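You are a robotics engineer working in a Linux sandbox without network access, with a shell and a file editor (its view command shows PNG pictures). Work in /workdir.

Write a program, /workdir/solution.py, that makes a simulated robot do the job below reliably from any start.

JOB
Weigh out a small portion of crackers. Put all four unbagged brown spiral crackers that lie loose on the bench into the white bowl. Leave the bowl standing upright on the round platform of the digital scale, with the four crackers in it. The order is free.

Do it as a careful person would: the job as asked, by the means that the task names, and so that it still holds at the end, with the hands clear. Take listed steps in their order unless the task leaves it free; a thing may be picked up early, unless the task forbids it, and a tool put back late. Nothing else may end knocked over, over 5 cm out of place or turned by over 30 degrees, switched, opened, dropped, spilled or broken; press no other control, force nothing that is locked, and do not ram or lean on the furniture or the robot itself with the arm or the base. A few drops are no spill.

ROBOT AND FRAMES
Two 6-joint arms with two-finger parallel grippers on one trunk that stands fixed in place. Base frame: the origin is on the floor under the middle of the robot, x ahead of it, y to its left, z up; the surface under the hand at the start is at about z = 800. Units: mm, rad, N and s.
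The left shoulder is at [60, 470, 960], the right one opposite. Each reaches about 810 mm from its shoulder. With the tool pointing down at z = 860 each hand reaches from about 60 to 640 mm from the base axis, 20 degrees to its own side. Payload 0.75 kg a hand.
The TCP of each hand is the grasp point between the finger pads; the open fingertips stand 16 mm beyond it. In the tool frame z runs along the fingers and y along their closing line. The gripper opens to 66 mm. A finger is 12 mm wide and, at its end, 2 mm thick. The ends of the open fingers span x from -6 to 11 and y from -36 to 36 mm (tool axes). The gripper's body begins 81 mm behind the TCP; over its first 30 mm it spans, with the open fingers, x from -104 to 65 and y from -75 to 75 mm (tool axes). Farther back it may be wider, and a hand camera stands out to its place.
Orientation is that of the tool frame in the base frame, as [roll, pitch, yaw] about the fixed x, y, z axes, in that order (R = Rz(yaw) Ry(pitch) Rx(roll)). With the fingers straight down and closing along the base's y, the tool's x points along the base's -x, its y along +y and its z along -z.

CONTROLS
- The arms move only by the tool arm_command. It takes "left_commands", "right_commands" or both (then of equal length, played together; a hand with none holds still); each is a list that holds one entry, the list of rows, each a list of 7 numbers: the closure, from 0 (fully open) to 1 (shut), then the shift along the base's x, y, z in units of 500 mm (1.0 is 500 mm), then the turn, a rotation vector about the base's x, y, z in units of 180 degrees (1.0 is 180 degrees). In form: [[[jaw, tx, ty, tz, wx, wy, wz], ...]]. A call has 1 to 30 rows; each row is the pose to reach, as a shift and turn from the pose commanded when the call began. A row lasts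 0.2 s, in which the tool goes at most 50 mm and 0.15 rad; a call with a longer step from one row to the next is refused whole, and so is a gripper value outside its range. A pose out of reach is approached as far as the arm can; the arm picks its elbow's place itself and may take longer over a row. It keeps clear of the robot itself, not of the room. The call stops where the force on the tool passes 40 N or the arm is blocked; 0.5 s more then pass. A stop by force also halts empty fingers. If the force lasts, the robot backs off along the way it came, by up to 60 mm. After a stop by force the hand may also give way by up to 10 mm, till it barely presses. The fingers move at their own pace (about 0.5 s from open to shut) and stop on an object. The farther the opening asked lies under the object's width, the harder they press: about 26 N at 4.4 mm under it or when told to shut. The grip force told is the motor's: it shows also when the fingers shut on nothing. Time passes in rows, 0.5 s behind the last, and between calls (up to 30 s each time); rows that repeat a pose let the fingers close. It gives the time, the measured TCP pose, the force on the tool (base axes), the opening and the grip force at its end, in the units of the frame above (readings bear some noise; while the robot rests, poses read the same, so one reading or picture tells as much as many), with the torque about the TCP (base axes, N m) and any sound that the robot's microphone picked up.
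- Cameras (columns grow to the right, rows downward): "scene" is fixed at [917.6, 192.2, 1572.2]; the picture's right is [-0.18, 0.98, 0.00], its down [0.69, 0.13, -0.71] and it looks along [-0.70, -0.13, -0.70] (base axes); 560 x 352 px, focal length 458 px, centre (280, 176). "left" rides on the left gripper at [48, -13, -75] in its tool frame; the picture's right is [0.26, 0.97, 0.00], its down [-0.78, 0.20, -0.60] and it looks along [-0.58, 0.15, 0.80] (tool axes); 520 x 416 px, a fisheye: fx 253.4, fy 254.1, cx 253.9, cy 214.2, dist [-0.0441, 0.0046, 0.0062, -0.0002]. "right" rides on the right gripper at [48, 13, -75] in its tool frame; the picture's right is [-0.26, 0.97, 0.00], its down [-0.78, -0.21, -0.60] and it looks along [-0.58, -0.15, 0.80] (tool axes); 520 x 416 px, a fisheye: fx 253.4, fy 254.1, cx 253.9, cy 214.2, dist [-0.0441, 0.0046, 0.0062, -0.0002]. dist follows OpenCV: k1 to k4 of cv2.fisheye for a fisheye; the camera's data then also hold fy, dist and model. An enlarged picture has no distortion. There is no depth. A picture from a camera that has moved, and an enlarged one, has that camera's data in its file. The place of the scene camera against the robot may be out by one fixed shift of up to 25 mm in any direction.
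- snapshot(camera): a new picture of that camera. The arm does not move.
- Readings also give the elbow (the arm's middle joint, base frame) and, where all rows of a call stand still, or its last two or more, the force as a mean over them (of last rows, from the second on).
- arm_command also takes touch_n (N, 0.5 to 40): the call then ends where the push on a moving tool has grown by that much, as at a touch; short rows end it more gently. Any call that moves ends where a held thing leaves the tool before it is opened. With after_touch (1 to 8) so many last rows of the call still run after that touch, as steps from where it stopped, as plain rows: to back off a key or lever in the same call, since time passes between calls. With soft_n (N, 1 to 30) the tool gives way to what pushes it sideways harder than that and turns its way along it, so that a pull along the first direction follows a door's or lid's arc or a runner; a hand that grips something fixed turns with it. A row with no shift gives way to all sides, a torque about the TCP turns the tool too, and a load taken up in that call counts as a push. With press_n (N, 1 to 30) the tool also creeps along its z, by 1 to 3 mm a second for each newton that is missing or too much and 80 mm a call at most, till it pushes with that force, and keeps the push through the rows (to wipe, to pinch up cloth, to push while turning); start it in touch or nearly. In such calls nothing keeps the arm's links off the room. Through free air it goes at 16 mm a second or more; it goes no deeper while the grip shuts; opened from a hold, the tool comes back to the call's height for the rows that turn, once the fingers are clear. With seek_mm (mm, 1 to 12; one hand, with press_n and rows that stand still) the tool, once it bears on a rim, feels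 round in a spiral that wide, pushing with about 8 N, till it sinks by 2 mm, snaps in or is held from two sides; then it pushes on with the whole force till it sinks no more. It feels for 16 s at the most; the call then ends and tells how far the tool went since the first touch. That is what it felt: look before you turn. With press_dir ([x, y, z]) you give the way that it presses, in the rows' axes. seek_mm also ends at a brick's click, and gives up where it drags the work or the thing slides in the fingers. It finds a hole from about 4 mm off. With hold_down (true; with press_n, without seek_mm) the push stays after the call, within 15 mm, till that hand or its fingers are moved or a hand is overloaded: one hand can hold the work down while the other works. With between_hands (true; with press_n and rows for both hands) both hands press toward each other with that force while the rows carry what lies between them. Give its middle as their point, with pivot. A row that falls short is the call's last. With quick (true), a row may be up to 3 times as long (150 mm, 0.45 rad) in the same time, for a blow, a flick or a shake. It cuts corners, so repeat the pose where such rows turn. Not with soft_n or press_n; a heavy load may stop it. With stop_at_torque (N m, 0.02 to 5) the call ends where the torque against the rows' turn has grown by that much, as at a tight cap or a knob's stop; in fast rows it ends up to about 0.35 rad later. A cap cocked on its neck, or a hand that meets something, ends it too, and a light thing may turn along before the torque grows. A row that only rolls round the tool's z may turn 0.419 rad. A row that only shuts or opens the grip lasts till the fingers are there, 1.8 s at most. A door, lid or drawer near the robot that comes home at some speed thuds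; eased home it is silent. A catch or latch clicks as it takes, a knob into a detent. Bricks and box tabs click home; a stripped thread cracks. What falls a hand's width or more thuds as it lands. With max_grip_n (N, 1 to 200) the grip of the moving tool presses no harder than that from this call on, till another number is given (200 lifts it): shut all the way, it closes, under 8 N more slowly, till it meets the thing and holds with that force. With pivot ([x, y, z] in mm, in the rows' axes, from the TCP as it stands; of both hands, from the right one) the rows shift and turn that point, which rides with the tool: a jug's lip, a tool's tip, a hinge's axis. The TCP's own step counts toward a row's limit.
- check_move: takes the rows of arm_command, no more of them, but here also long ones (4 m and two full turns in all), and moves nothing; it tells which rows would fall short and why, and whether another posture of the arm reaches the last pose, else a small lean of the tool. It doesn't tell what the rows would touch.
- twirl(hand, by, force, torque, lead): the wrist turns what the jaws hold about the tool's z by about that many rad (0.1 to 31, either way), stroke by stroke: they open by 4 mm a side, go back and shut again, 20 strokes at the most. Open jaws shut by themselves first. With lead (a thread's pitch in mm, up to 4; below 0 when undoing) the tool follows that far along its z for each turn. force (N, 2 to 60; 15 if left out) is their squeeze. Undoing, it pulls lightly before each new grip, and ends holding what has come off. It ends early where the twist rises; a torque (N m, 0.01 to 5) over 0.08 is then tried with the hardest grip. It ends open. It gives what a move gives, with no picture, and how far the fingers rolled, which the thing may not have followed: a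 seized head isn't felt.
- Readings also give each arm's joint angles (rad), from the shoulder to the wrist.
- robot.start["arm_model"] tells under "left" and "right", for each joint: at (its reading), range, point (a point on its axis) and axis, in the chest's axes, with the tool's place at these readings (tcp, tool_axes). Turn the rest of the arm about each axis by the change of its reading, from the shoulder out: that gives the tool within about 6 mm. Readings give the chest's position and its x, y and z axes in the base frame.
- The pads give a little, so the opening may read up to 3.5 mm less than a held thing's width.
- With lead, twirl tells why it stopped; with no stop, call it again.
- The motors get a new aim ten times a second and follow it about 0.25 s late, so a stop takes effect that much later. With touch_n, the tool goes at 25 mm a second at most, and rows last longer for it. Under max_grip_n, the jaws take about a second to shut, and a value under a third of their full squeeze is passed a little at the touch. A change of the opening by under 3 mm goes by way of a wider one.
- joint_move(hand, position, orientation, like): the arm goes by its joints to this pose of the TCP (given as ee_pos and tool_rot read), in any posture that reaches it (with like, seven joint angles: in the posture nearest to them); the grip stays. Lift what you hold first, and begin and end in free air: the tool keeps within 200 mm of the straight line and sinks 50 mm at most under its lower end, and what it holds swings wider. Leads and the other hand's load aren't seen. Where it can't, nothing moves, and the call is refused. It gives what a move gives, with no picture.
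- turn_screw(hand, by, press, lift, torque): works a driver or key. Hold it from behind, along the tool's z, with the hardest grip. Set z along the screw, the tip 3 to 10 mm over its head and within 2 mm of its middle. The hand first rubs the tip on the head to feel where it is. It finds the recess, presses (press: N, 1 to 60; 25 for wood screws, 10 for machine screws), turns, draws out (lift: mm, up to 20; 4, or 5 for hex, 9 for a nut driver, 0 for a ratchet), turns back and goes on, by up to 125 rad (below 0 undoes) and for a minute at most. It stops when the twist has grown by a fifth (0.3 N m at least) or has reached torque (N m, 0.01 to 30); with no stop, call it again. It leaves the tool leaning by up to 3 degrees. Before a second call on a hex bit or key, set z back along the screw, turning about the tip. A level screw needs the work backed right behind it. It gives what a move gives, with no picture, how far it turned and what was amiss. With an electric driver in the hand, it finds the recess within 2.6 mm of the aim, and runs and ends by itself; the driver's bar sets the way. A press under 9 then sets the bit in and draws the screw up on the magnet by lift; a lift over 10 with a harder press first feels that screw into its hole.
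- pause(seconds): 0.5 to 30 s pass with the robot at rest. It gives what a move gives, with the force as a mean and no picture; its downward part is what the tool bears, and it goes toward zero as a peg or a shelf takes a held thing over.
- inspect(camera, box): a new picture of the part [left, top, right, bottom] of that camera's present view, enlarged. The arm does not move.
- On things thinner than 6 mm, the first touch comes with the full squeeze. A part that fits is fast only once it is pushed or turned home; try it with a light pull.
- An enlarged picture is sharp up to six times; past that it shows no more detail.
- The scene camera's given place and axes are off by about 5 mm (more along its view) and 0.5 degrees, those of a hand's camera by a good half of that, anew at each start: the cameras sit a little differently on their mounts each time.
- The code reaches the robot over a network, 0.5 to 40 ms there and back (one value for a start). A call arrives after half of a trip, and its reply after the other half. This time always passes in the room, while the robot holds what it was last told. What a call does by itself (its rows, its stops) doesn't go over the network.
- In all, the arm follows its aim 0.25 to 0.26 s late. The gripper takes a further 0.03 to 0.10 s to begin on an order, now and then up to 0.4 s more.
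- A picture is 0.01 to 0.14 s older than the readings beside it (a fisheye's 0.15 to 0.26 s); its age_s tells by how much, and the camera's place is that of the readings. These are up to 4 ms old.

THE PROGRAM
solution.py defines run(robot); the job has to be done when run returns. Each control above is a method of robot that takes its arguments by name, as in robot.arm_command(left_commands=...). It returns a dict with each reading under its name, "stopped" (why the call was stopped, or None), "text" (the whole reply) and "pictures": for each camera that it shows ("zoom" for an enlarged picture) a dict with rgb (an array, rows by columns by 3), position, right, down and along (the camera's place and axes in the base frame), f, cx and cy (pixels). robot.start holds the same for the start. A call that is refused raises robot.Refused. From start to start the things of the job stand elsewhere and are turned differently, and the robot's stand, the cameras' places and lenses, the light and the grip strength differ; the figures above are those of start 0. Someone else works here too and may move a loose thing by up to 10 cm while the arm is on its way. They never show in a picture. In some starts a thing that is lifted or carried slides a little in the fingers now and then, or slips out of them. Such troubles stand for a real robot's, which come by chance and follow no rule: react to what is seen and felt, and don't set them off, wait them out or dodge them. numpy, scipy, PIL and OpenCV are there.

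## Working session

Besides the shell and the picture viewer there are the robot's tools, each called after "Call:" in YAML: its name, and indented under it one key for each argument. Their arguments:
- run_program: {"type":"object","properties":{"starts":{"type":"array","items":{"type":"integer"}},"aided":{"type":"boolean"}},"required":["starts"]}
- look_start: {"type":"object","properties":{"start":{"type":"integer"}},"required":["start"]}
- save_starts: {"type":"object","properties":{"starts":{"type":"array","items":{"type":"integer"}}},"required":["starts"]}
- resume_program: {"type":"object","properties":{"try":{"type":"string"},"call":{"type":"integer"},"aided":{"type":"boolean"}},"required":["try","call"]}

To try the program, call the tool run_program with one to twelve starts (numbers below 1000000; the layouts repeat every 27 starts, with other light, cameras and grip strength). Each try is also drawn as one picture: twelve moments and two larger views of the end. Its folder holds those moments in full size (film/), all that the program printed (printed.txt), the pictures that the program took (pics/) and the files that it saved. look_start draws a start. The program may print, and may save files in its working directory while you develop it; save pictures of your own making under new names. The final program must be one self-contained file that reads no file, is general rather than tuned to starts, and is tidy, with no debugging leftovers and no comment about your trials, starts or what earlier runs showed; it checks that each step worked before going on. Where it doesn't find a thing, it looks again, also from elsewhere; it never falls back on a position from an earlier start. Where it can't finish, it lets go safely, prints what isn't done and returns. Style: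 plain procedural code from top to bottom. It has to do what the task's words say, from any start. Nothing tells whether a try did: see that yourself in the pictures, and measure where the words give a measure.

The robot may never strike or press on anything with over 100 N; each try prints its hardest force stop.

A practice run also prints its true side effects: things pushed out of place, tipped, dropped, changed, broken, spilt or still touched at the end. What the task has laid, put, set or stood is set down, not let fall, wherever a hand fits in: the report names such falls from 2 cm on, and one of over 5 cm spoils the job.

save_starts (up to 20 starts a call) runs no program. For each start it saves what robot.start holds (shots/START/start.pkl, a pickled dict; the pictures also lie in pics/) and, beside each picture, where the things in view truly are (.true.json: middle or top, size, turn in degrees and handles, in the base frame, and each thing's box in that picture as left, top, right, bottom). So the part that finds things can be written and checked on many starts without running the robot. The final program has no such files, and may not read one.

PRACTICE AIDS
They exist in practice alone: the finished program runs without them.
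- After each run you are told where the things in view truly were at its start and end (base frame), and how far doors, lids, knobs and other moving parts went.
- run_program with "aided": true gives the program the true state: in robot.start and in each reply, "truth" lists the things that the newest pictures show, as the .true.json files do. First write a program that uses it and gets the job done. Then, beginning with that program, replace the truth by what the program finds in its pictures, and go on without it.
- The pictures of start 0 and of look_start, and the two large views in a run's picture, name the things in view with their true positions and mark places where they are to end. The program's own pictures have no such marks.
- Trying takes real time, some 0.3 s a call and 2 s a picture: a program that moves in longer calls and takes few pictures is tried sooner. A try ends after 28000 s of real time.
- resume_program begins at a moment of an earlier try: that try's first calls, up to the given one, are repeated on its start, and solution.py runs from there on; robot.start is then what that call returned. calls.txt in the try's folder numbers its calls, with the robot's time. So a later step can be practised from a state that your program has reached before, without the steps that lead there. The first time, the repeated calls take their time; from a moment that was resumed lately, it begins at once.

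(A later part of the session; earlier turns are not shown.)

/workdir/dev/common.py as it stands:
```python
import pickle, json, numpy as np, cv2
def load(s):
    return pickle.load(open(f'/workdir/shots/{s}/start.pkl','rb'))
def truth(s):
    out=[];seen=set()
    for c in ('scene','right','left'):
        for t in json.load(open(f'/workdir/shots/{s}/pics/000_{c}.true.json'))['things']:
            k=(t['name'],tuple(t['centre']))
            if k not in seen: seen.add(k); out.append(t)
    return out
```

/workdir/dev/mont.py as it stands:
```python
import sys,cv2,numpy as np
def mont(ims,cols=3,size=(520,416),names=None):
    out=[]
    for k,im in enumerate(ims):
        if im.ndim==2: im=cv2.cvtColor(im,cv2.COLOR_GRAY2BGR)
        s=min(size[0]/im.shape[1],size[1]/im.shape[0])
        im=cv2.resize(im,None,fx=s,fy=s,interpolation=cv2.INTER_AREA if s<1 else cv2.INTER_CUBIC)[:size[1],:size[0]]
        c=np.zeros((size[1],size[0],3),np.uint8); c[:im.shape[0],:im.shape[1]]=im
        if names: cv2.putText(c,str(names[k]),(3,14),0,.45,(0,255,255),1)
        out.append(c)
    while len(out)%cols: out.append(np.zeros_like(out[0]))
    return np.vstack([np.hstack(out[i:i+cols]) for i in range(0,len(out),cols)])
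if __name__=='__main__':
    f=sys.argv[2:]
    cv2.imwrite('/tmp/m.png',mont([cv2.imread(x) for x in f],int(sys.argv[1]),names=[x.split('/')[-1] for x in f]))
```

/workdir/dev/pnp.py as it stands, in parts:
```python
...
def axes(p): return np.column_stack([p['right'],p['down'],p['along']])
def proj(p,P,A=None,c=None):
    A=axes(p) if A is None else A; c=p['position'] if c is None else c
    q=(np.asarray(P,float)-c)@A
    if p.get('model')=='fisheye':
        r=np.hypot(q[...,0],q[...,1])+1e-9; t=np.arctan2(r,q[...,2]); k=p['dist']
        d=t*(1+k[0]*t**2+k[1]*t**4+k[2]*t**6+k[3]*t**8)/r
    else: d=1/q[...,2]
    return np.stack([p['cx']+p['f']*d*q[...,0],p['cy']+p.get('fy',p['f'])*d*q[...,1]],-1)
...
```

```bash
cd /workdir/dev; cat > tex.py <<'E'
from pnp import *
from scipy import ndimage as ndi
from mont import mont
def rect(p,c,half,mm,z,A=None,pos=None):
    n=int(half/mm); g=np.arange(-n,n+1)*mm
    P=np.stack(np.broadcast_arrays(c[0]+g[:,None],c[1]+g[None,:],z),-1)
    uv=(proj(p,P,A,pos)-.5).astype(np.float32)
    return cv2.remap(p['rgb'],uv[...,0],uv[...,1],cv2.INTER_LINEAR),P
def blob(im,P,mm):
    f=im.astype(np.float32); g=f.mean(2); bg=np.percentile(g,70)
    wb=np.median(f[g>=bg],0); f=f/wb
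    warm=(f[...,0]-f[...,2])/(f[...,0]+f[...,2]+.1)
    m=(f[...,2]<.4)|(warm>.12)
    m=ndi.binary_fill_holes(m); k=int(6/mm)|1
    m=cv2.morphologyEx(m.astype(np.uint8),cv2.MORPH_OPEN,cv2.getStructuringElement(cv2.MORPH_ELLIPSE,(k,k)))
    n,l,s,c=cv2.connectedComponentsWithStats(m)
    ok=[i for i in range(1,n) if 1000<s[i,4]*mm*mm<3000]
    if not ok: return None,None
    i=min(ok,key=lambda i:np.hypot(*(c[i]-m.shape[0]/2)))
    return l==i,P[l==i].mean(0)
def fit(p,tcp,pts,val,shift,bend=False):
    c=pts.mean(0); d=(pts-c)[:,:2]/25
    x=np.r_[0,0,0,shift,0,0,0]
    pxmm=p['f']/np.linalg.norm(p['position']-c)
    for s,v in val:
        g=cv2.GaussianBlur(p['rgb'][...,0].astype(np.float32),(0,0),max(.3,s*pxmm))
        def res(x):
            R=Rot.from_rotvec(x[:3]).as_matrix()
            Q=pts.copy()
            if bend: Q[:,2]+=x[6]*d[:,0]**2+x[7]*d[:,1]**2+x[8]*d[:,0]*d[:,1]
            uv=proj(p,Q,R@axes(p),c+R@(p['position']+x[3:6]-c))-.5
            w=ndi.map_coordinates(g,[uv[:,1],uv[:,0]],order=1)
            return np.r_[(w-w.mean())/w.std()-(v-v.mean())/v.std(),x[:3]/.1,x[6:]*.01]
        f=least_squares(res,x,x_scale=[.02]*3+[.5]*6,diff_step=None,loss='soft_l1',f_scale=.3,max_nfev=30); x=f.x
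    R=Rot.from_rotvec(x[:3]).as_matrix()
    return x, c+R@(tcp+x[3:6]-c), f.fun[:-6].std()
if __name__=='__main__':
  ims=[]
  for s in (0,1,2,12):
    log=pickle.load(open(f'../runs/004_start{s}/log.pkl','rb'))
    cs=sorted([t['centre'] for t in log[0][1]['truth'] if t['name']=='spiral cracker'],key=lambda c:c[1])
    refs={}
    for tag,r,st in log:
        if tag.startswith('ref'):
            i=int(tag[3]); p=r['pictures']['zoom']
            im,P=rect(p,cs[i],70,.35,805); m,c=blob(im,P,.35); ims.append(im[...,::-1])
            inner=ndi.distance_transform_edt(m)*.35>4.5
            inner[::2]=0; inner[:,::2]=0
            g=im[...,0].astype(np.float32)
            refs[i]=(P[inner],[(sg,cv2.GaussianBlur(g,(0,0),sg/.35)[inner]) for sg in (1.2,.5)],c)
            print(s,tag,c-cs[i])
        elif tag.split()[0] in('left','right'):
            h,i,z,y=tag.split(); i=int(i); p=list(r['pictures'].values())[0]
            im,P=rect(p,cs[i],70,.5,805); m,c=blob(im,P,.5)
            if c is None: print(tag,'none'); continue
            tcp=np.array(st[h+'_ee_pos'])
            x,t,e=fit(p,tcp,refs[i][0],refs[i][1],refs[i][2]-c)
            x2,t2,e2=fit(p,tcp,refs[i][0],refs[i][1],refs[i][2]-c,True)
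            off=np.r_[cs[i][:2],805]-refs[i][2]
            print(f'{tag:22s}',np.degrees(x[:3]),t+off-tcp,round(e,3),'|',np.degrees(x2[:3]),t2+off-tcp,x2[6:],round(e2,3))
  cv2.imwrite('/tmp/m.png',mont(ims,4,(400,400)))
E
time python3 tex.py
```

```text
0 ref0 [-6.2 -6.2  2. ]
0 ref1 [-3.4 -8.   2. ]
0 ref2 [-6.1 -9.4  3. ]
0 ref3 [ -8.3 -13.1   2. ]
right 1 1000 0         [-16.9  -3.2   8.6] [-6.  56.3 -9.4] 0.662 | [ 4.8 28.   2.2] [ 95.8 -11.7 -26.6] [ 7.3 -5.6  0.1] 0.647
right 1 920 0          [-16.6  13.9   7.8] [ 33.   40.5 -10.8] 1.256 | [-13.8  -2.1   8. ] [-2.2 32.2 -5.1] [-0.5  5.6  6.8] 0.651
right 1 870 0          [-3.2 15.6  0.4] [25.   8.8 -4.1] 1.417 | [-5.4 12.8  0.6] [21.3 11.7 -3.3] [ 0.  -4.  -5.1] 1.417
right 1 870 0.7        [-0.1 13.9  3.3] [21.4  5.5 -2.5] 1.425 | [0.4 7.6 5.3] [13.7  4.9 -0.3] [ 0.2  0.6 -0.4] 1.439
right 1 870 -0.7       [-8.2 10.7  6.6] [16.7 15.4 -3.1] 1.439 | [0.6 8.7 0.4] [15.6  3.7 -1.4] [ 0.5 -0.5 -1.5] 1.479
right 1 870 0          [-0.2 10.9  4.9] [17.7  5.9 -1.9] 1.433 | [ 3.1 13.3 -0.2] [20.7  1.2 -2.8] [-1.6  1.8 -3.1] 1.431
right 1 835 0          [-3.7 16.1 -2.2] [14.1  7.3 -2.6] 1.377 | [-2.  12.6  0.4] [11.8  6.4 -1.6] [-1.2  1.8 -3.3] 1.372
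right 1 835 zoom       [ 11.2 -11.  -13.4] [-3.5 -1.7  0.3] 1.251 | [25.7 -1.1 -1.6] [  2.8 -12.1  -1.6] [-1.2 -2.1 -9.1] 1.254
right 1 880 0          [ 4.1 14.2 -1. ] [20.1  0.2 -2.3] 1.399 | [13.2 -9.5 -5.8] [-6.2 -8.2 -2.8] [ -3.1   0.1 -10.4] 1.235
right 1 1000 0         [-15.6  -3.5   7. ] [-5.9 51.1 -7.2] 0.622 | [13.5 20.6  5.3] [ 73.9 -36.7 -19.9] [ 0.9 -0.  -0.3] 0.703
right 2 1000 0         [-5.3 21.1 -2.9] [ 77.7  16.  -15.7] 0.632 | [-11.1  14.9  -5.7] [ 58.8  34.3 -11.6] [ 3.4 -0.1 -0.1] 0.629
right 2 920 0          [ 0.3 -5.2  2. ] [-6.6  1.2 -0.7] 0.483 | [-0.2 -5.8  1.9] [-7.5  1.9 -1.4] [ 0.3  0.4 -5.7] 0.466
right 2 870 0          [-0.2 -5.1  1.8] [-4.9  3.2 -1. ] 0.499 | [-0.  -5.5  2.5] [-5.6  2.8 -0.9] [-0.1 -0.1 -2.9] 0.447
right 2 870 0.7        [ 2.1 -2.7  0.6] [-2.4  0.6 -1.2] 0.691 | [ 3.7 -6.4  2.1] [-5.9 -1.2 -2.4] [0.5 2.1 0.6] 0.665
right 2 870 -0.7       [-0.5 -3.9  1.2] [-3.9  3.7 -0.3] 0.638 | [-1.9 -2.3 -0.9] [-2.1  4.9 -0.2] [-0.8  3.3 -3.8] 0.653
right 2 870 0          [ 0.5 -5.7  2.8] [-6.   2.2 -0.7] 0.464 | [ 0.4 -6.5  3.9] [-6.9  2.1 -0.9] [-0.5  0.2 -1.1] 0.429
right 2 835 0          [ 0.3 -5.7  3.5] [-5.2  3.3 -0.5] 0.474 | [ 0.8 -5.9  3.4] [-5.4  2.9 -0.6] [-0.7  0.1  1.3] 0.469
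right 2 835 zoom       [ 0.8 -7.   5.8] [-6.3  2.6 -0.7] 0.441 | [-0.7 -7.6  6.7] [-6.4  3.4 -1.3] [ 0.7 -0.7 -3.5] 0.424
right 2 880 0          [ 0.3 -5.4  2.3] [-5.2  2.5 -1.2] 0.485 | [-0.1 -6.4  3.3] [-6.3  2.5 -1.3] [-0.4  1.7 -2.2] 0.46
right 2 1000 0         [ 3.2 24.9 -0.8] [ 88.9 -11.3 -21.2] 0.641 | [-3.5 23.  -2.1] [ 83.3   9.9 -18.2] [ 0.5 -0.1 -0.1] 0.627
left 3 1000 0          [  1.   -8.7 -13. ] [-21.2   9.   -3.2] 0.782 | [ -3.6  19.4 -11. ] [ 74.   14.9 -15.7] [-4.3  0.1  0.1] 0.846
left 3 920 0           [  0.4  -6.5 -14.4] [-6.8  6.7 -0.5] 0.751 | [  0.3  -6.  -13.6] [-5.8  6.6 -0.6] [-0.3  0.5  0.1] 0.736
left 3 870 0           [  0.4  -5.1 -11.8] [-1.7  3.3 -0.4] 0.721 | [ -0.   -5.5 -11.2] [-2.   3.9 -0.7] [ 0.   0.6 -0.7] 0.715
left 3 870 0.7         [ -4.3  -8.5 -17.3] [-2.  11.3 -0.7] 0.678 | [ -7.1  -4.1 -17.1] [ 3.6 13.8 -1.2] [-4.1  1.2  1.4] 0.672
left 3 870 -0.7        [  5.5  -2.9 -13.5] [-0.5 -2.4 -0.2] 0.823 | [-7.1  6.1 14.6] [10.8 10.2 -1.2] [ 0.2 -0.2  0.8] 1.344
left 3 870 0           [  1.5  -6.3 -15.2] [-1.8  2.5 -0.3] 0.772 | [ -0.5  -0.1 -14.7] [ 5.3  4.1 -0.7] [-3.6  0.7  9.4] 0.704
left 3 835 0           [  0.5  -5.1 -15.4] [ 1.7  1.6 -0.2] 0.804 | [  0.4  -6.1 -16.2] [ 1.8  1.7 -0.8] [1.1 2.9 2.7] 0.777
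left 3 835 zoom        [-1.7 -5.3 -5.5] [-1.1  2.9 -1.2] 0.656 | [-0.3 -2.9 -7.9] [ 1.2  2.1 -1.4] [-0.2  3.   7.7] 0.625
left 3 880 0           [ 0.3 -4.8 -8.2] [-1.6  4.1 -1.3] 0.69 | [  1.6  -9.2 -13.4] [-4.6  3.8 -2.4] [ 1.3  0.1 -2.1] 0.774
left 3 1000 0          [  2.2  -8.6 -12.5] [-19.8   5.6  -1.4] 0.769 | [  4.5 -10.2 -12.5] [-25.8  -1.4  -2.7] [-0.7  1.1  0.4] 0.749
1 ref0 [-3.6 22.7  2. ]
1 ref1 [-4.1 22.3  3. ]
1 ref2 [-2.6 23.   2. ]
1 ref3 [-5.4 21.9  2. ]
right 1 1000 0         [ 3.3 -3.6  0.4] [-13.4 -13.4  -1.7] 0.419 | [ 2.2 -4.1 -0.1] [-14.7  -9.7  -2.6] [ 0.1  0.7 -1.1] 0.415
right 1 920 0          [ 2.  -2.5  0.8] [-7.9 -5.6 -0.8] 0.437 | [ 2.4 -3.3  0.1] [-9.1 -6.2 -1.5] [-0.   5.8 -1.1] 0.452
right 1 870 0          [ 2.2 -1.7  1.8] [-5.9 -4.  -0.7] 0.493 | [ 1.3 -2.5  2.3] [-7.  -3.  -1.1] [-0.7  0.  -2.1] 0.434
right 1 870 0.7        [-0.  -3.2  3.6] [-6.8 -4.6 -0.8] 0.527 | [ 0.5 -2.5  3. ] [-5.8 -5.1 -1. ] [-0.7  1.2 -2.9] 0.47
right 1 870 -0.7       [ 3.9 -1.5 -0. ] [-4.5 -3.  -0.6] 0.391 | [ 3.7 -1.9  0.5] [-5.  -2.8 -0.6] [-0.1  0.5 -0.1] 0.385
right 1 870 0          [ 2.2 -1.4  2.2] [-5.7 -3.8 -0.5] 0.516 | [ 2.7 -2.3  3. ] [-6.5 -4.3 -0.9] [-0.4  2.9  0.4] 0.496
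right 1 835 0          [ 2.6 -1.1  1.8] [-5.8 -2.3 -0.7] 0.629 | [ 0.7 -1.3  2. ] [-6.  -1.2 -0.7] [-0.1  0.5 -3. ] 0.604
right 1 835 zoom       [ 1.1 -0.6  3.4] [-5.8 -1.6 -0.3] 0.656 | [ 4.  -1.  -0.4] [-5.2 -2.8 -0.6] [0.9 6.8 1.9] 0.713
right 1 880 0          [ 3.  -0.9  0.8] [-5.2 -4.2 -1. ] 0.588 | [ 3.2 -0.8  0.7] [-5.3 -4.3 -0.7] [-0.3  2.3 -0.1] 0.576
right 1 1000 0         [ 3.5 -2.9  0.3] [-10.  -12.6  -1. ] 0.416 | [ 2.3 -2.7  0.3] [-9.7 -8.9 -0.6] [-0.1  0.2 -0.4] 0.413
right 2 1000 0         [ 0.6 20.8 -0.5] [ 63.4  -5.5 -12.4] 0.794 | [-9.5 -6.3  3.7] [-19.4  26.1  -3.3] [12.2 -1.4 -1.3] 1.165
right 2 920 0          [ 0.8 -1.7 -0. ] [-7.7 -4.9 -0.5] 0.582 | [ 4.1 -2.9 -0.4] [-10.  -12.   -2.1] [-0.1 -1.3  0.1] 0.556
right 2 870 0          [-0.5 11.1  0.8] [11.6 -1.8 -1.1] 1.353 | [ 2.6 -0.9  1.7] [-6.7 -6.3 -0.8] [ 1.3 -0.9  5.5] 0.603
right 2 870 0.7        [2.1 5.4 2.8] [ 6.4 -7.2 -0.4] 1.484 | [ 0.1 11.7  5.4] [14.2 -4.7 -1. ] [-2.4 -0.  -0.2] 1.464
right 2 870 -0.7       [-0.5  0.   0.4] [-4.6  1.1 -0. ] 0.525 | [ 2.9 -1.3  0.2] [-6.  -2.9 -0.6] [ 2.3 -1.6  4.2] 0.55
right 2 870 0          [ 0.9 -0.6  0.4] [-6.4 -4.  -0.5] 0.631 | [ 3.1 -1.3  1.7] [-6.9 -6.6 -1.4] [ 2.  -5.7 -0.3] 0.627
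right 2 835 0          [ 2.2 15.4 -4.3] [ 9.3 -2.2 -0.6] 1.36 | [ 0.3 -0.6  2.1] [-7.3 -2.9 -0.2] [-0.1  0.6  1.7] 0.709
right 2 835 zoom       [ 12.6 -25.9  -1. ] [-18.6  -9.7  -7. ] 1.141 | [28.1  6.1  0.8] [  3.3 -18.7  -5.1] [-1.2 -2.2 -7. ] 1.269
right 2 880 0          [-0.5 -0.5  2.6] [-6.8 -3.  -0.2] 0.668 | [ 1.  -0.4  1.8] [-6.8 -4.3 -0.5] [-0.4 -0.1  1.3] 0.638
right 2 1000 0         [ 1.7 -2.2 -0.5] [-9.2 -9.3 -0.9] 0.583 | [-2.6 -0.6  0.2] [-3.8  4.  -0.9] [ 3.9 -0.1 -2.1] 0.664
left 3 1000 0 none
left 3 920 0 none
left 3 870 0           [  4.3 -13.7  16.7] [-14.5  -3.6  -1.4] 0.765 | [  4.6 -15.8  18.8] [-16.2  -4.6  -3.3] [ 0.4  0.4 -2.4] 0.72
left 3 870 0.7         [  9.7 -21.8   0.7] [-23.1  -3.6  -3.2] 1.241 | [  3.9 -14.7  15.1] [-17.   -0.5  -2.2] [-0.3  0.1 -0.4] 0.706
left 3 870 -0.7        [-12.2  33.7  -5.7] [ 43.8  14.9 -15.8] 1.26 | [-5.4 19.  -2.2] [27.7  9.4 -5.8] [ 3.2 -3.3 -0.8] 1.374
left 3 870 0           [ 21.1 -19.   -3.7] [-17.5 -18.   -4.6] 1.127 | [8.2 3.1 5.5] [ 8.8 -4.4  0.3] [-0.5  3.5 -2.5] 1.446
left 3 835 0           [ 20.8 -16.5  -2.4] [-5.1 -8.6 -0.7] 1.131 | [17.3 -6.4 -4.3] [ 1.4 -6.9  0. ] [-4.6  0.7 10.4] 1.235
left 3 835 zoom        [ 18.5 -17.7  -3.9] [-6.2 -7.2 -0.5] 1.124 | [22.2 -1.7 -3.4] [  4.  -10.1  -0.6] [-5.3 -0.4  8.8] 1.236
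left 3 880 0           [ 22.3 -17.5  -2. ] [-14.5 -18.3  -4.8] 1.145 | [22.1 -1.9 -5.8] [  3.1 -17.9  -0.8] [-6.9  2.8 -2.5] 1.276
left 3 1000 0          [ -0.2 -14.3   4.2] [-44.2  12.8  -5.3] 0.578 | [  0.2 -15.6   5. ] [-48.2  11.   -7.2] [-0.9 -1.1 -0.4] 0.53
2 ref0 [ -3.6 -16.8   2. ]
2 ref1 [ -3.1 -13.1   2. ]
2 ref2 [ -2.5 -16.    3. ]
2 ref3 [ -0.9 -12.9   2. ]
right 1 1000 0         [  0.8 -13.8   0.4] [-30.6   5.4  -1.7] 0.693 | [ 5.1 -4.8 -0.8] [ 0.6 -7.4  0.2] [-0.   4.2  0.1] 1.319
right 1 920 0          [-4.1  2.3 -1.7] [15.1 19.3 -1.3] 1.439 | [  7.5 -13.2   3. ] [-20.7  -6.8  -2.1] [ 0.6 -0.7  5.7] 0.718
right 1 870 0          [-3.3  2.2  1.6] [ 6.7 14.  -0.9] 1.275 | [-4.7  1.6 -2.1] [ 7.4 16.7 -1.2] [ 1.6 -2.4 -1.1] 1.441
right 1 870 0.7        [-8.7  6.3 -7.4] [16.3 21.8 -3.3] 1.425 | [10.1 -1.7 -4.2] [6.1 0.4 1.2] [ 1.5 -6.9 -7.8] 1.306
right 1 870 -0.7       [ 2.  -3.3 -1.3] [-1.4  7.1  0.1] 1.12 | [-3.6  1.5 -3.9] [ 5.5 15.3 -0.7] [ 0.4 -1.   0.4] 1.386
right 1 870 0          [-8.7  7.6 -2. ] [14.2 21.2 -3.1] 1.462 | [-10.6   7.1  -4. ] [14.2 23.7 -4. ] [-1.2  0.1  0.2] 1.468
right 1 835 0          [-1.6  4.5 -1.3] [ 5.5 12.5 -0.5] 1.486 | [-5.1  5.6 -2.3] [ 6.4 14.7 -1.4] [ 0.3 -0.2 -0.3] 1.476
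right 1 835 zoom       [-3.8  5.2 -5.5] [ 6.9 13.6 -1. ] 1.472 | [-3.3  5.8 -5.2] [ 7.2 13.2 -1. ] [-0.2 -1.1 -0.5] 1.47
right 1 880 0          [-6.7  6.9 -2.4] [13.1 18.7 -1.6] 1.476 | [-4.1  4.9 -3.8] [11.2 16.  -0.9] [ 0.7 -0.5  1.4] 1.472
right 1 1000 0         [  7.7 -17.7  -0.1] [-42.  -16.7  -5.7] 0.588 | [ 13.3 -15.5   1.2] [-35.2 -35.   -6.6] [-3.3 -6.  -0.1] 0.432
right 2 1000 0         [  2.5 -13.8  -2.3] [-31.3  -2.   -2. ] 0.471 | [  4.3 -14.1  -2. ] [-32.2  -8.1  -2.4] [-0.6 -0.4 -0.1] 0.441
right 2 920 0          [  7.8 -13.8  -4.3] [-19.8  -7.2  -1.8] 0.465 | [  7.3 -13.9  -3.9] [-20.1  -6.2  -1.8] [-0.2 -0.5 -0.3] 0.458
right 2 870 0          [  7.7 -14.1  -5.5] [-11.9   0.9  -0.8] 0.544 | [  5.9 -14.2  -5.5] [-12.    2.9  -0.9] [-0.5 -1.9 -3.4] 0.514
right 2 870 0.7        [  4.9 -13.9  -4.4] [-10.    6.   -0.7] 0.607 | [  3.8 -15.2  -6.4] [-10.9   7.5  -1.4] [-0.3  0.9 -2.7] 0.622
right 2 870 -0.7       [  3.8 -13.9  -3.8] [-12.5   6.3  -1. ] 0.662 | [ -0.5 -13.3  -1.1] [-11.4  10.9  -1. ] [4.5 0.2 3.3] 0.818
right 2 870 0          [  6.3 -14.   -5. ] [-10.5   3.8  -1.7] 0.57 | [  4.7 -13.7  -5.2] [-9.9  5.5 -1.6] [-0.1  0.1 -2.5] 0.583
right 2 835 0          [  2.7 -24.1  16.4] [-27.8  25.3  -6.8] 1.306 | [ -0.2 -31.5  16.8] [-30.   25.3 -11.5] [-2.  -1.4  3.3] 1.304
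right 2 835 zoom none
right 2 880 0          [  7.3 -14.   -7.4] [-7.8  5.2 -2.4] 0.607 | [  8.  -13.8  -7.5] [-7.9  4.5 -2.3] [-0.6  0.9  0.5] 0.595
right 2 1000 0         [  6.  -14.3  -2.7] [-28.7 -10.8  -2.8] 0.442 | [  1.6 -13.8  -1. ] [-27.1   2.1  -2.1] [ 0.6 -0.1 -0.2] 0.5
left 3 1000 0          [-3.4 -5.9 -3.9] [-23.2   2.1  -1.7] 0.527 | [-3.8 -2.1 -4.8] [-9.7  3.2 -0.3] [ 0.6 -0.3  0.6] 0.557
left 3 920 0           [-4.4 -5.8 -4.4] [-14.    3.7  -0.9] 0.453 | [-4.4 -5.7 -4.6] [-13.6   3.7  -0.9] [-0.4 -0.   0.3] 0.452
left 3 870 0           [-4.9 -5.6 -6.9] [-6.9  3.4 -0.9] 0.454 | [-4.4 -5.7 -6.9] [-7.1  2.7 -0.8] [-0.  -0.3  0.6] 0.45
left 3 870 0.7         [-4.5 -0.9 -5.1] [-0.5  2.2 -0.1] 0.597 | [-4.7 -2.9 -5.5] [-3.   2.5 -0.3] [-0.5 -0.5  0.8] 0.556
left 3 870 -0.7        [-0.1 -7.2 -5.3] [-8.3 -1.6 -1.4] 0.475 | [-0.6 -6.7 -5.4] [-7.8 -0.9 -1.1] [-0.2  0.6  0.9] 0.471
left 3 870 0           [-5.  -5.9 -7.7] [-6.5  3.7 -1. ] 0.469 | [-4.9 -5.7 -8. ] [-6.2  3.6 -1. ] [-0.2 -0.2  0.7] 0.465
left 3 835 0           [-4.7 -5.7 -8. ] [-2.7  1.6 -0.5] 0.479 | [-4.2 -5.1 -7.9] [-2.2  1.2 -0.6] [-0.1  0.1  1.1] 0.471
left 3 835 zoom        [-4.3 -5.8 -7.7] [-2.9  1.2 -0.5] 0.471 | [-4.2 -5.6 -8. ] [-2.7  1.1 -0.5] [0.4 0.2 1.4] 0.468
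left 3 880 0           [-5.5 -5.  -7.6] [-5.1  4.2 -1.2] 0.473 | [-4.6 -4.  -6.4] [-4.2  3.1 -0.9] [ 0.4  0.5 -0.7] 0.488
left 3 1000 0          [-4.4 -7.1 -4.5] [-25.2   5.4  -1.9] 0.524 | [-4.4 -5.5 -4.3] [-20.1   5.1  -1.1] [-0.3 -0.1  0.1] 0.527
12 ref0 [-1.9  0.1  2. ]
12 ref1 [-5.7  0.1  2. ]
12 ref2 [-2.6  1.6  3. ]
12 ref3 [-8.6  5.8  2. ]
right 1 1000 0         [ 12.9 -12.9   6.3] [-28.5 -53.8  -9.5] 0.628 | [  5.2 -17.5   7.9] [-45.1 -29.6  -7. ] [-0.2 -6.2 -0.2] 0.556
right 1 920 0          [ 10.8 -13.3   8.9] [-18.1 -30.5  -4.9] 0.689 | [-9.8  5.2  1.5] [18.8 14.5 -2.2] [-0.3  0.5  4. ] 1.042
right 1 870 0          [ 2.2 -4.3 22. ] [ 2.4 -3.3  0.4] 1.337 | [ 0.6 -3.  15.5] [ 3.5 -1.9 -0.1] [ 1.3  0.4 -2.4] 1.318
right 1 870 0.7        [-1.8  2.9 -2.1] [10.8  1.6 -0.5] 1.573 | [-1.6  0.8  0.5] [ 8.1  1.8 -0.1] [ 1.7  1.8 -1.5] 1.571
right 1 870 -0.7       [-6.2 17.8  2.3] [27.1  3.9 -5.1] 1.122 | [-7.2  3.2 -0.7] [ 9.3  4.4 -0.5] [ 2.9 -2.5 -5.1] 1.044
right 1 870 0          [-0.7  2.1 15.7] [ 9.7  0.5 -0.1] 1.355 | [-1.1  2.7  8.5] [10.4  0.6 -0.9] [1.8 0.7 0.2] 1.445
right 1 835 0          [-3.2  3.8 15.2] [ 7.9  3.2 -0.5] 1.386 | [-2.2  1.8  1.6] [ 7.2  0.7 -0.2] [-0.4  0.4 -0.1] 1.543
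right 1 835 zoom       [ 0.  -0.5 20.5] [5.1 0.7 0.1] 1.33 | [-0.   2.2 21.1] [ 6.8  1.1 -0.5] [-1.  -1.1 -2.6] 1.289
right 1 880 0          [-0.   4.9 15.3] [14.7 -0.1 -0.5] 1.394 | [-3.5 -0.1  1.1] [7.3 2.9 0.3] [ 0.2 -0.8  0.1] 1.571
right 1 1000 0         [  8.2 -20.   10.8] [-49.4 -39.5 -10.4] 0.587 | [  6.6 -16.9   8.3] [-41.2 -33.3  -7.6] [-1.5 -6.1  0.2] 0.54
right 2 1000 0         [  6.  -12.6   4.6] [-32.6 -31.1  -5.8] 0.58 | [  5.6 -12.5   4.1] [-32.6 -30.1  -5.5] [-0.1 -1.5 -0.9] 0.565
right 2 920 0          [  6.9 -13.1   7.1] [-20.4 -21.   -3.5] 0.538 | [  5.4 -13.2   8.2] [-20.7 -18.   -3.3] [ 0.2 -4.4  3.1] 0.528
right 2 870 0          [ -2.7 -12.1  10.7] [-10.4   1.1  -1.4] 0.808 | [-11.3   4.7  -3.3] [11.6 12.1 -1.9] [ 0.3 -1.8  1.2] 1.029
right 2 870 0.7        [-14.3   4.1   7.3] [ 9.5 17.6 -2.9] 1.216 | [-9.9  0.4  7.1] [ 4.8 12.  -1.7] [-1.4  0.3 -0.2] 1.152
right 2 870 -0.7       [-11.7   7.7  -4.1] [13.6 10.6 -1.3] 0.708 | [-11.4   6.5  -3. ] [12.4 10.5 -1.1] [-0.4 -0.4 -2.8] 0.755
right 2 870 0          [  0.8 -13.5  13.2] [-11.2  -4.1  -2. ] 0.62 | [-12.8   4.7  -3. ] [10.2 13.  -1.2] [-0.2 -3.8 -6.3] 0.915
right 2 835 0          [-8.6  0.9 -3.6] [ 5.2  5.2 -1. ] 1.075 | [-7.   1.6 -6.4] [ 6.1  4.  -1.1] [ 0.5 -3.   1.5] 1.083
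right 2 835 zoom       [ -1.  -11.2   9.3] [-4.2  0.2 -1. ] 0.793 | [-9.2  3.2 -6.1] [ 7.   5.2 -1.5] [ 0.5 -1.3 -0.3] 1.078
right 2 880 0          [-8.   0.4 -3. ] [ 4.9  8.1 -0.3] 1.034 | [  0.2 -12.5  10.8] [-7.9 -3.1 -3.5] [ 1.3 -4.5  0.7] 0.668
right 2 1000 0         [  5.6 -11.6   4.1] [-27.2 -26.8  -4.2] 0.584 | [  9.  -10.    3.6] [-21.7 -36.9  -5.4] [ 0.6  8.1 -1.5] 0.655
left 3 1000 0          [ 7.7 -1.8  2.7] [ -6.9 -27.5  -1.9] 1.374 | [ 4.4 -6.4  2.5] [-23.  -17.5  -1.6] [0.7 5.3 0.2] 1.416
left 3 920 0 none
left 3 870 0           [ 1.8 -1.5 -4. ] [51.  -9.   1.3] 1.353 | [ 2.4 -6.  -5.8] [ 43.9 -10.6   5. ] [ 0. -0.  0.] 1.345
left 3 870 0.7         [  1.6 -12.4  -0.6] [-18.4  -3.7  -2.6] 0.848 | [-0.2 -9.8 -2.9] [-14.9  -1.4  -2.1] [-5.2 -4.5  1.1] 0.587
left 3 870 -0.7        [  0.9 -18.2 -14.2] [-20.3  -2.4  -3.9] 0.489 | [  1.8 -17.3 -13.6] [-19.7  -3.5  -4. ] [-2.3 -2.3 -1.7] 0.468
left 3 870 0           [ -4.3 -14.5 -14.3] [-15.3   4.4  -2.5] 0.533 | [ -4.1 -13.8 -14.3] [-14.4   4.   -2.3] [-0.  -0.   1.5] 0.529
left 3 835 0           [ -4.3 -13.4 -13.6] [-6.6  1.7 -0.6] 0.598 | [ -2.5 -12.9 -13.8] [-6.3  0.4 -0.4] [ 1.3 -0.3  2.4] 0.609
left 3 835 zoom        [ -4.7 -12.9 -13.4] [-6.4  1.8 -0.6] 0.606 | [ -4.3 -12.5 -13.6] [-6.2  1.5 -0.6] [-0.4 -0.5  0.9] 0.584
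left 3 880 0           [ -8.2 -11.2  -3.9] [-15.5   9.1  -4.1] 0.648 | [-6.4 -9.4 -3.8] [-12.7   6.9  -2.5] [6.  0.7 2.8] 0.753
left 3 1000 0          [-20.4  -3.    5.5] [-20.3  61.1 -14.9] 0.81 | [-14.1   1.5   8. ] [-6.  42.1 -5.9] [ 3.4 -4.6  0.3] 0.87
real	0m22.565s
user	0m44.197s
sys	0m0.160s
```

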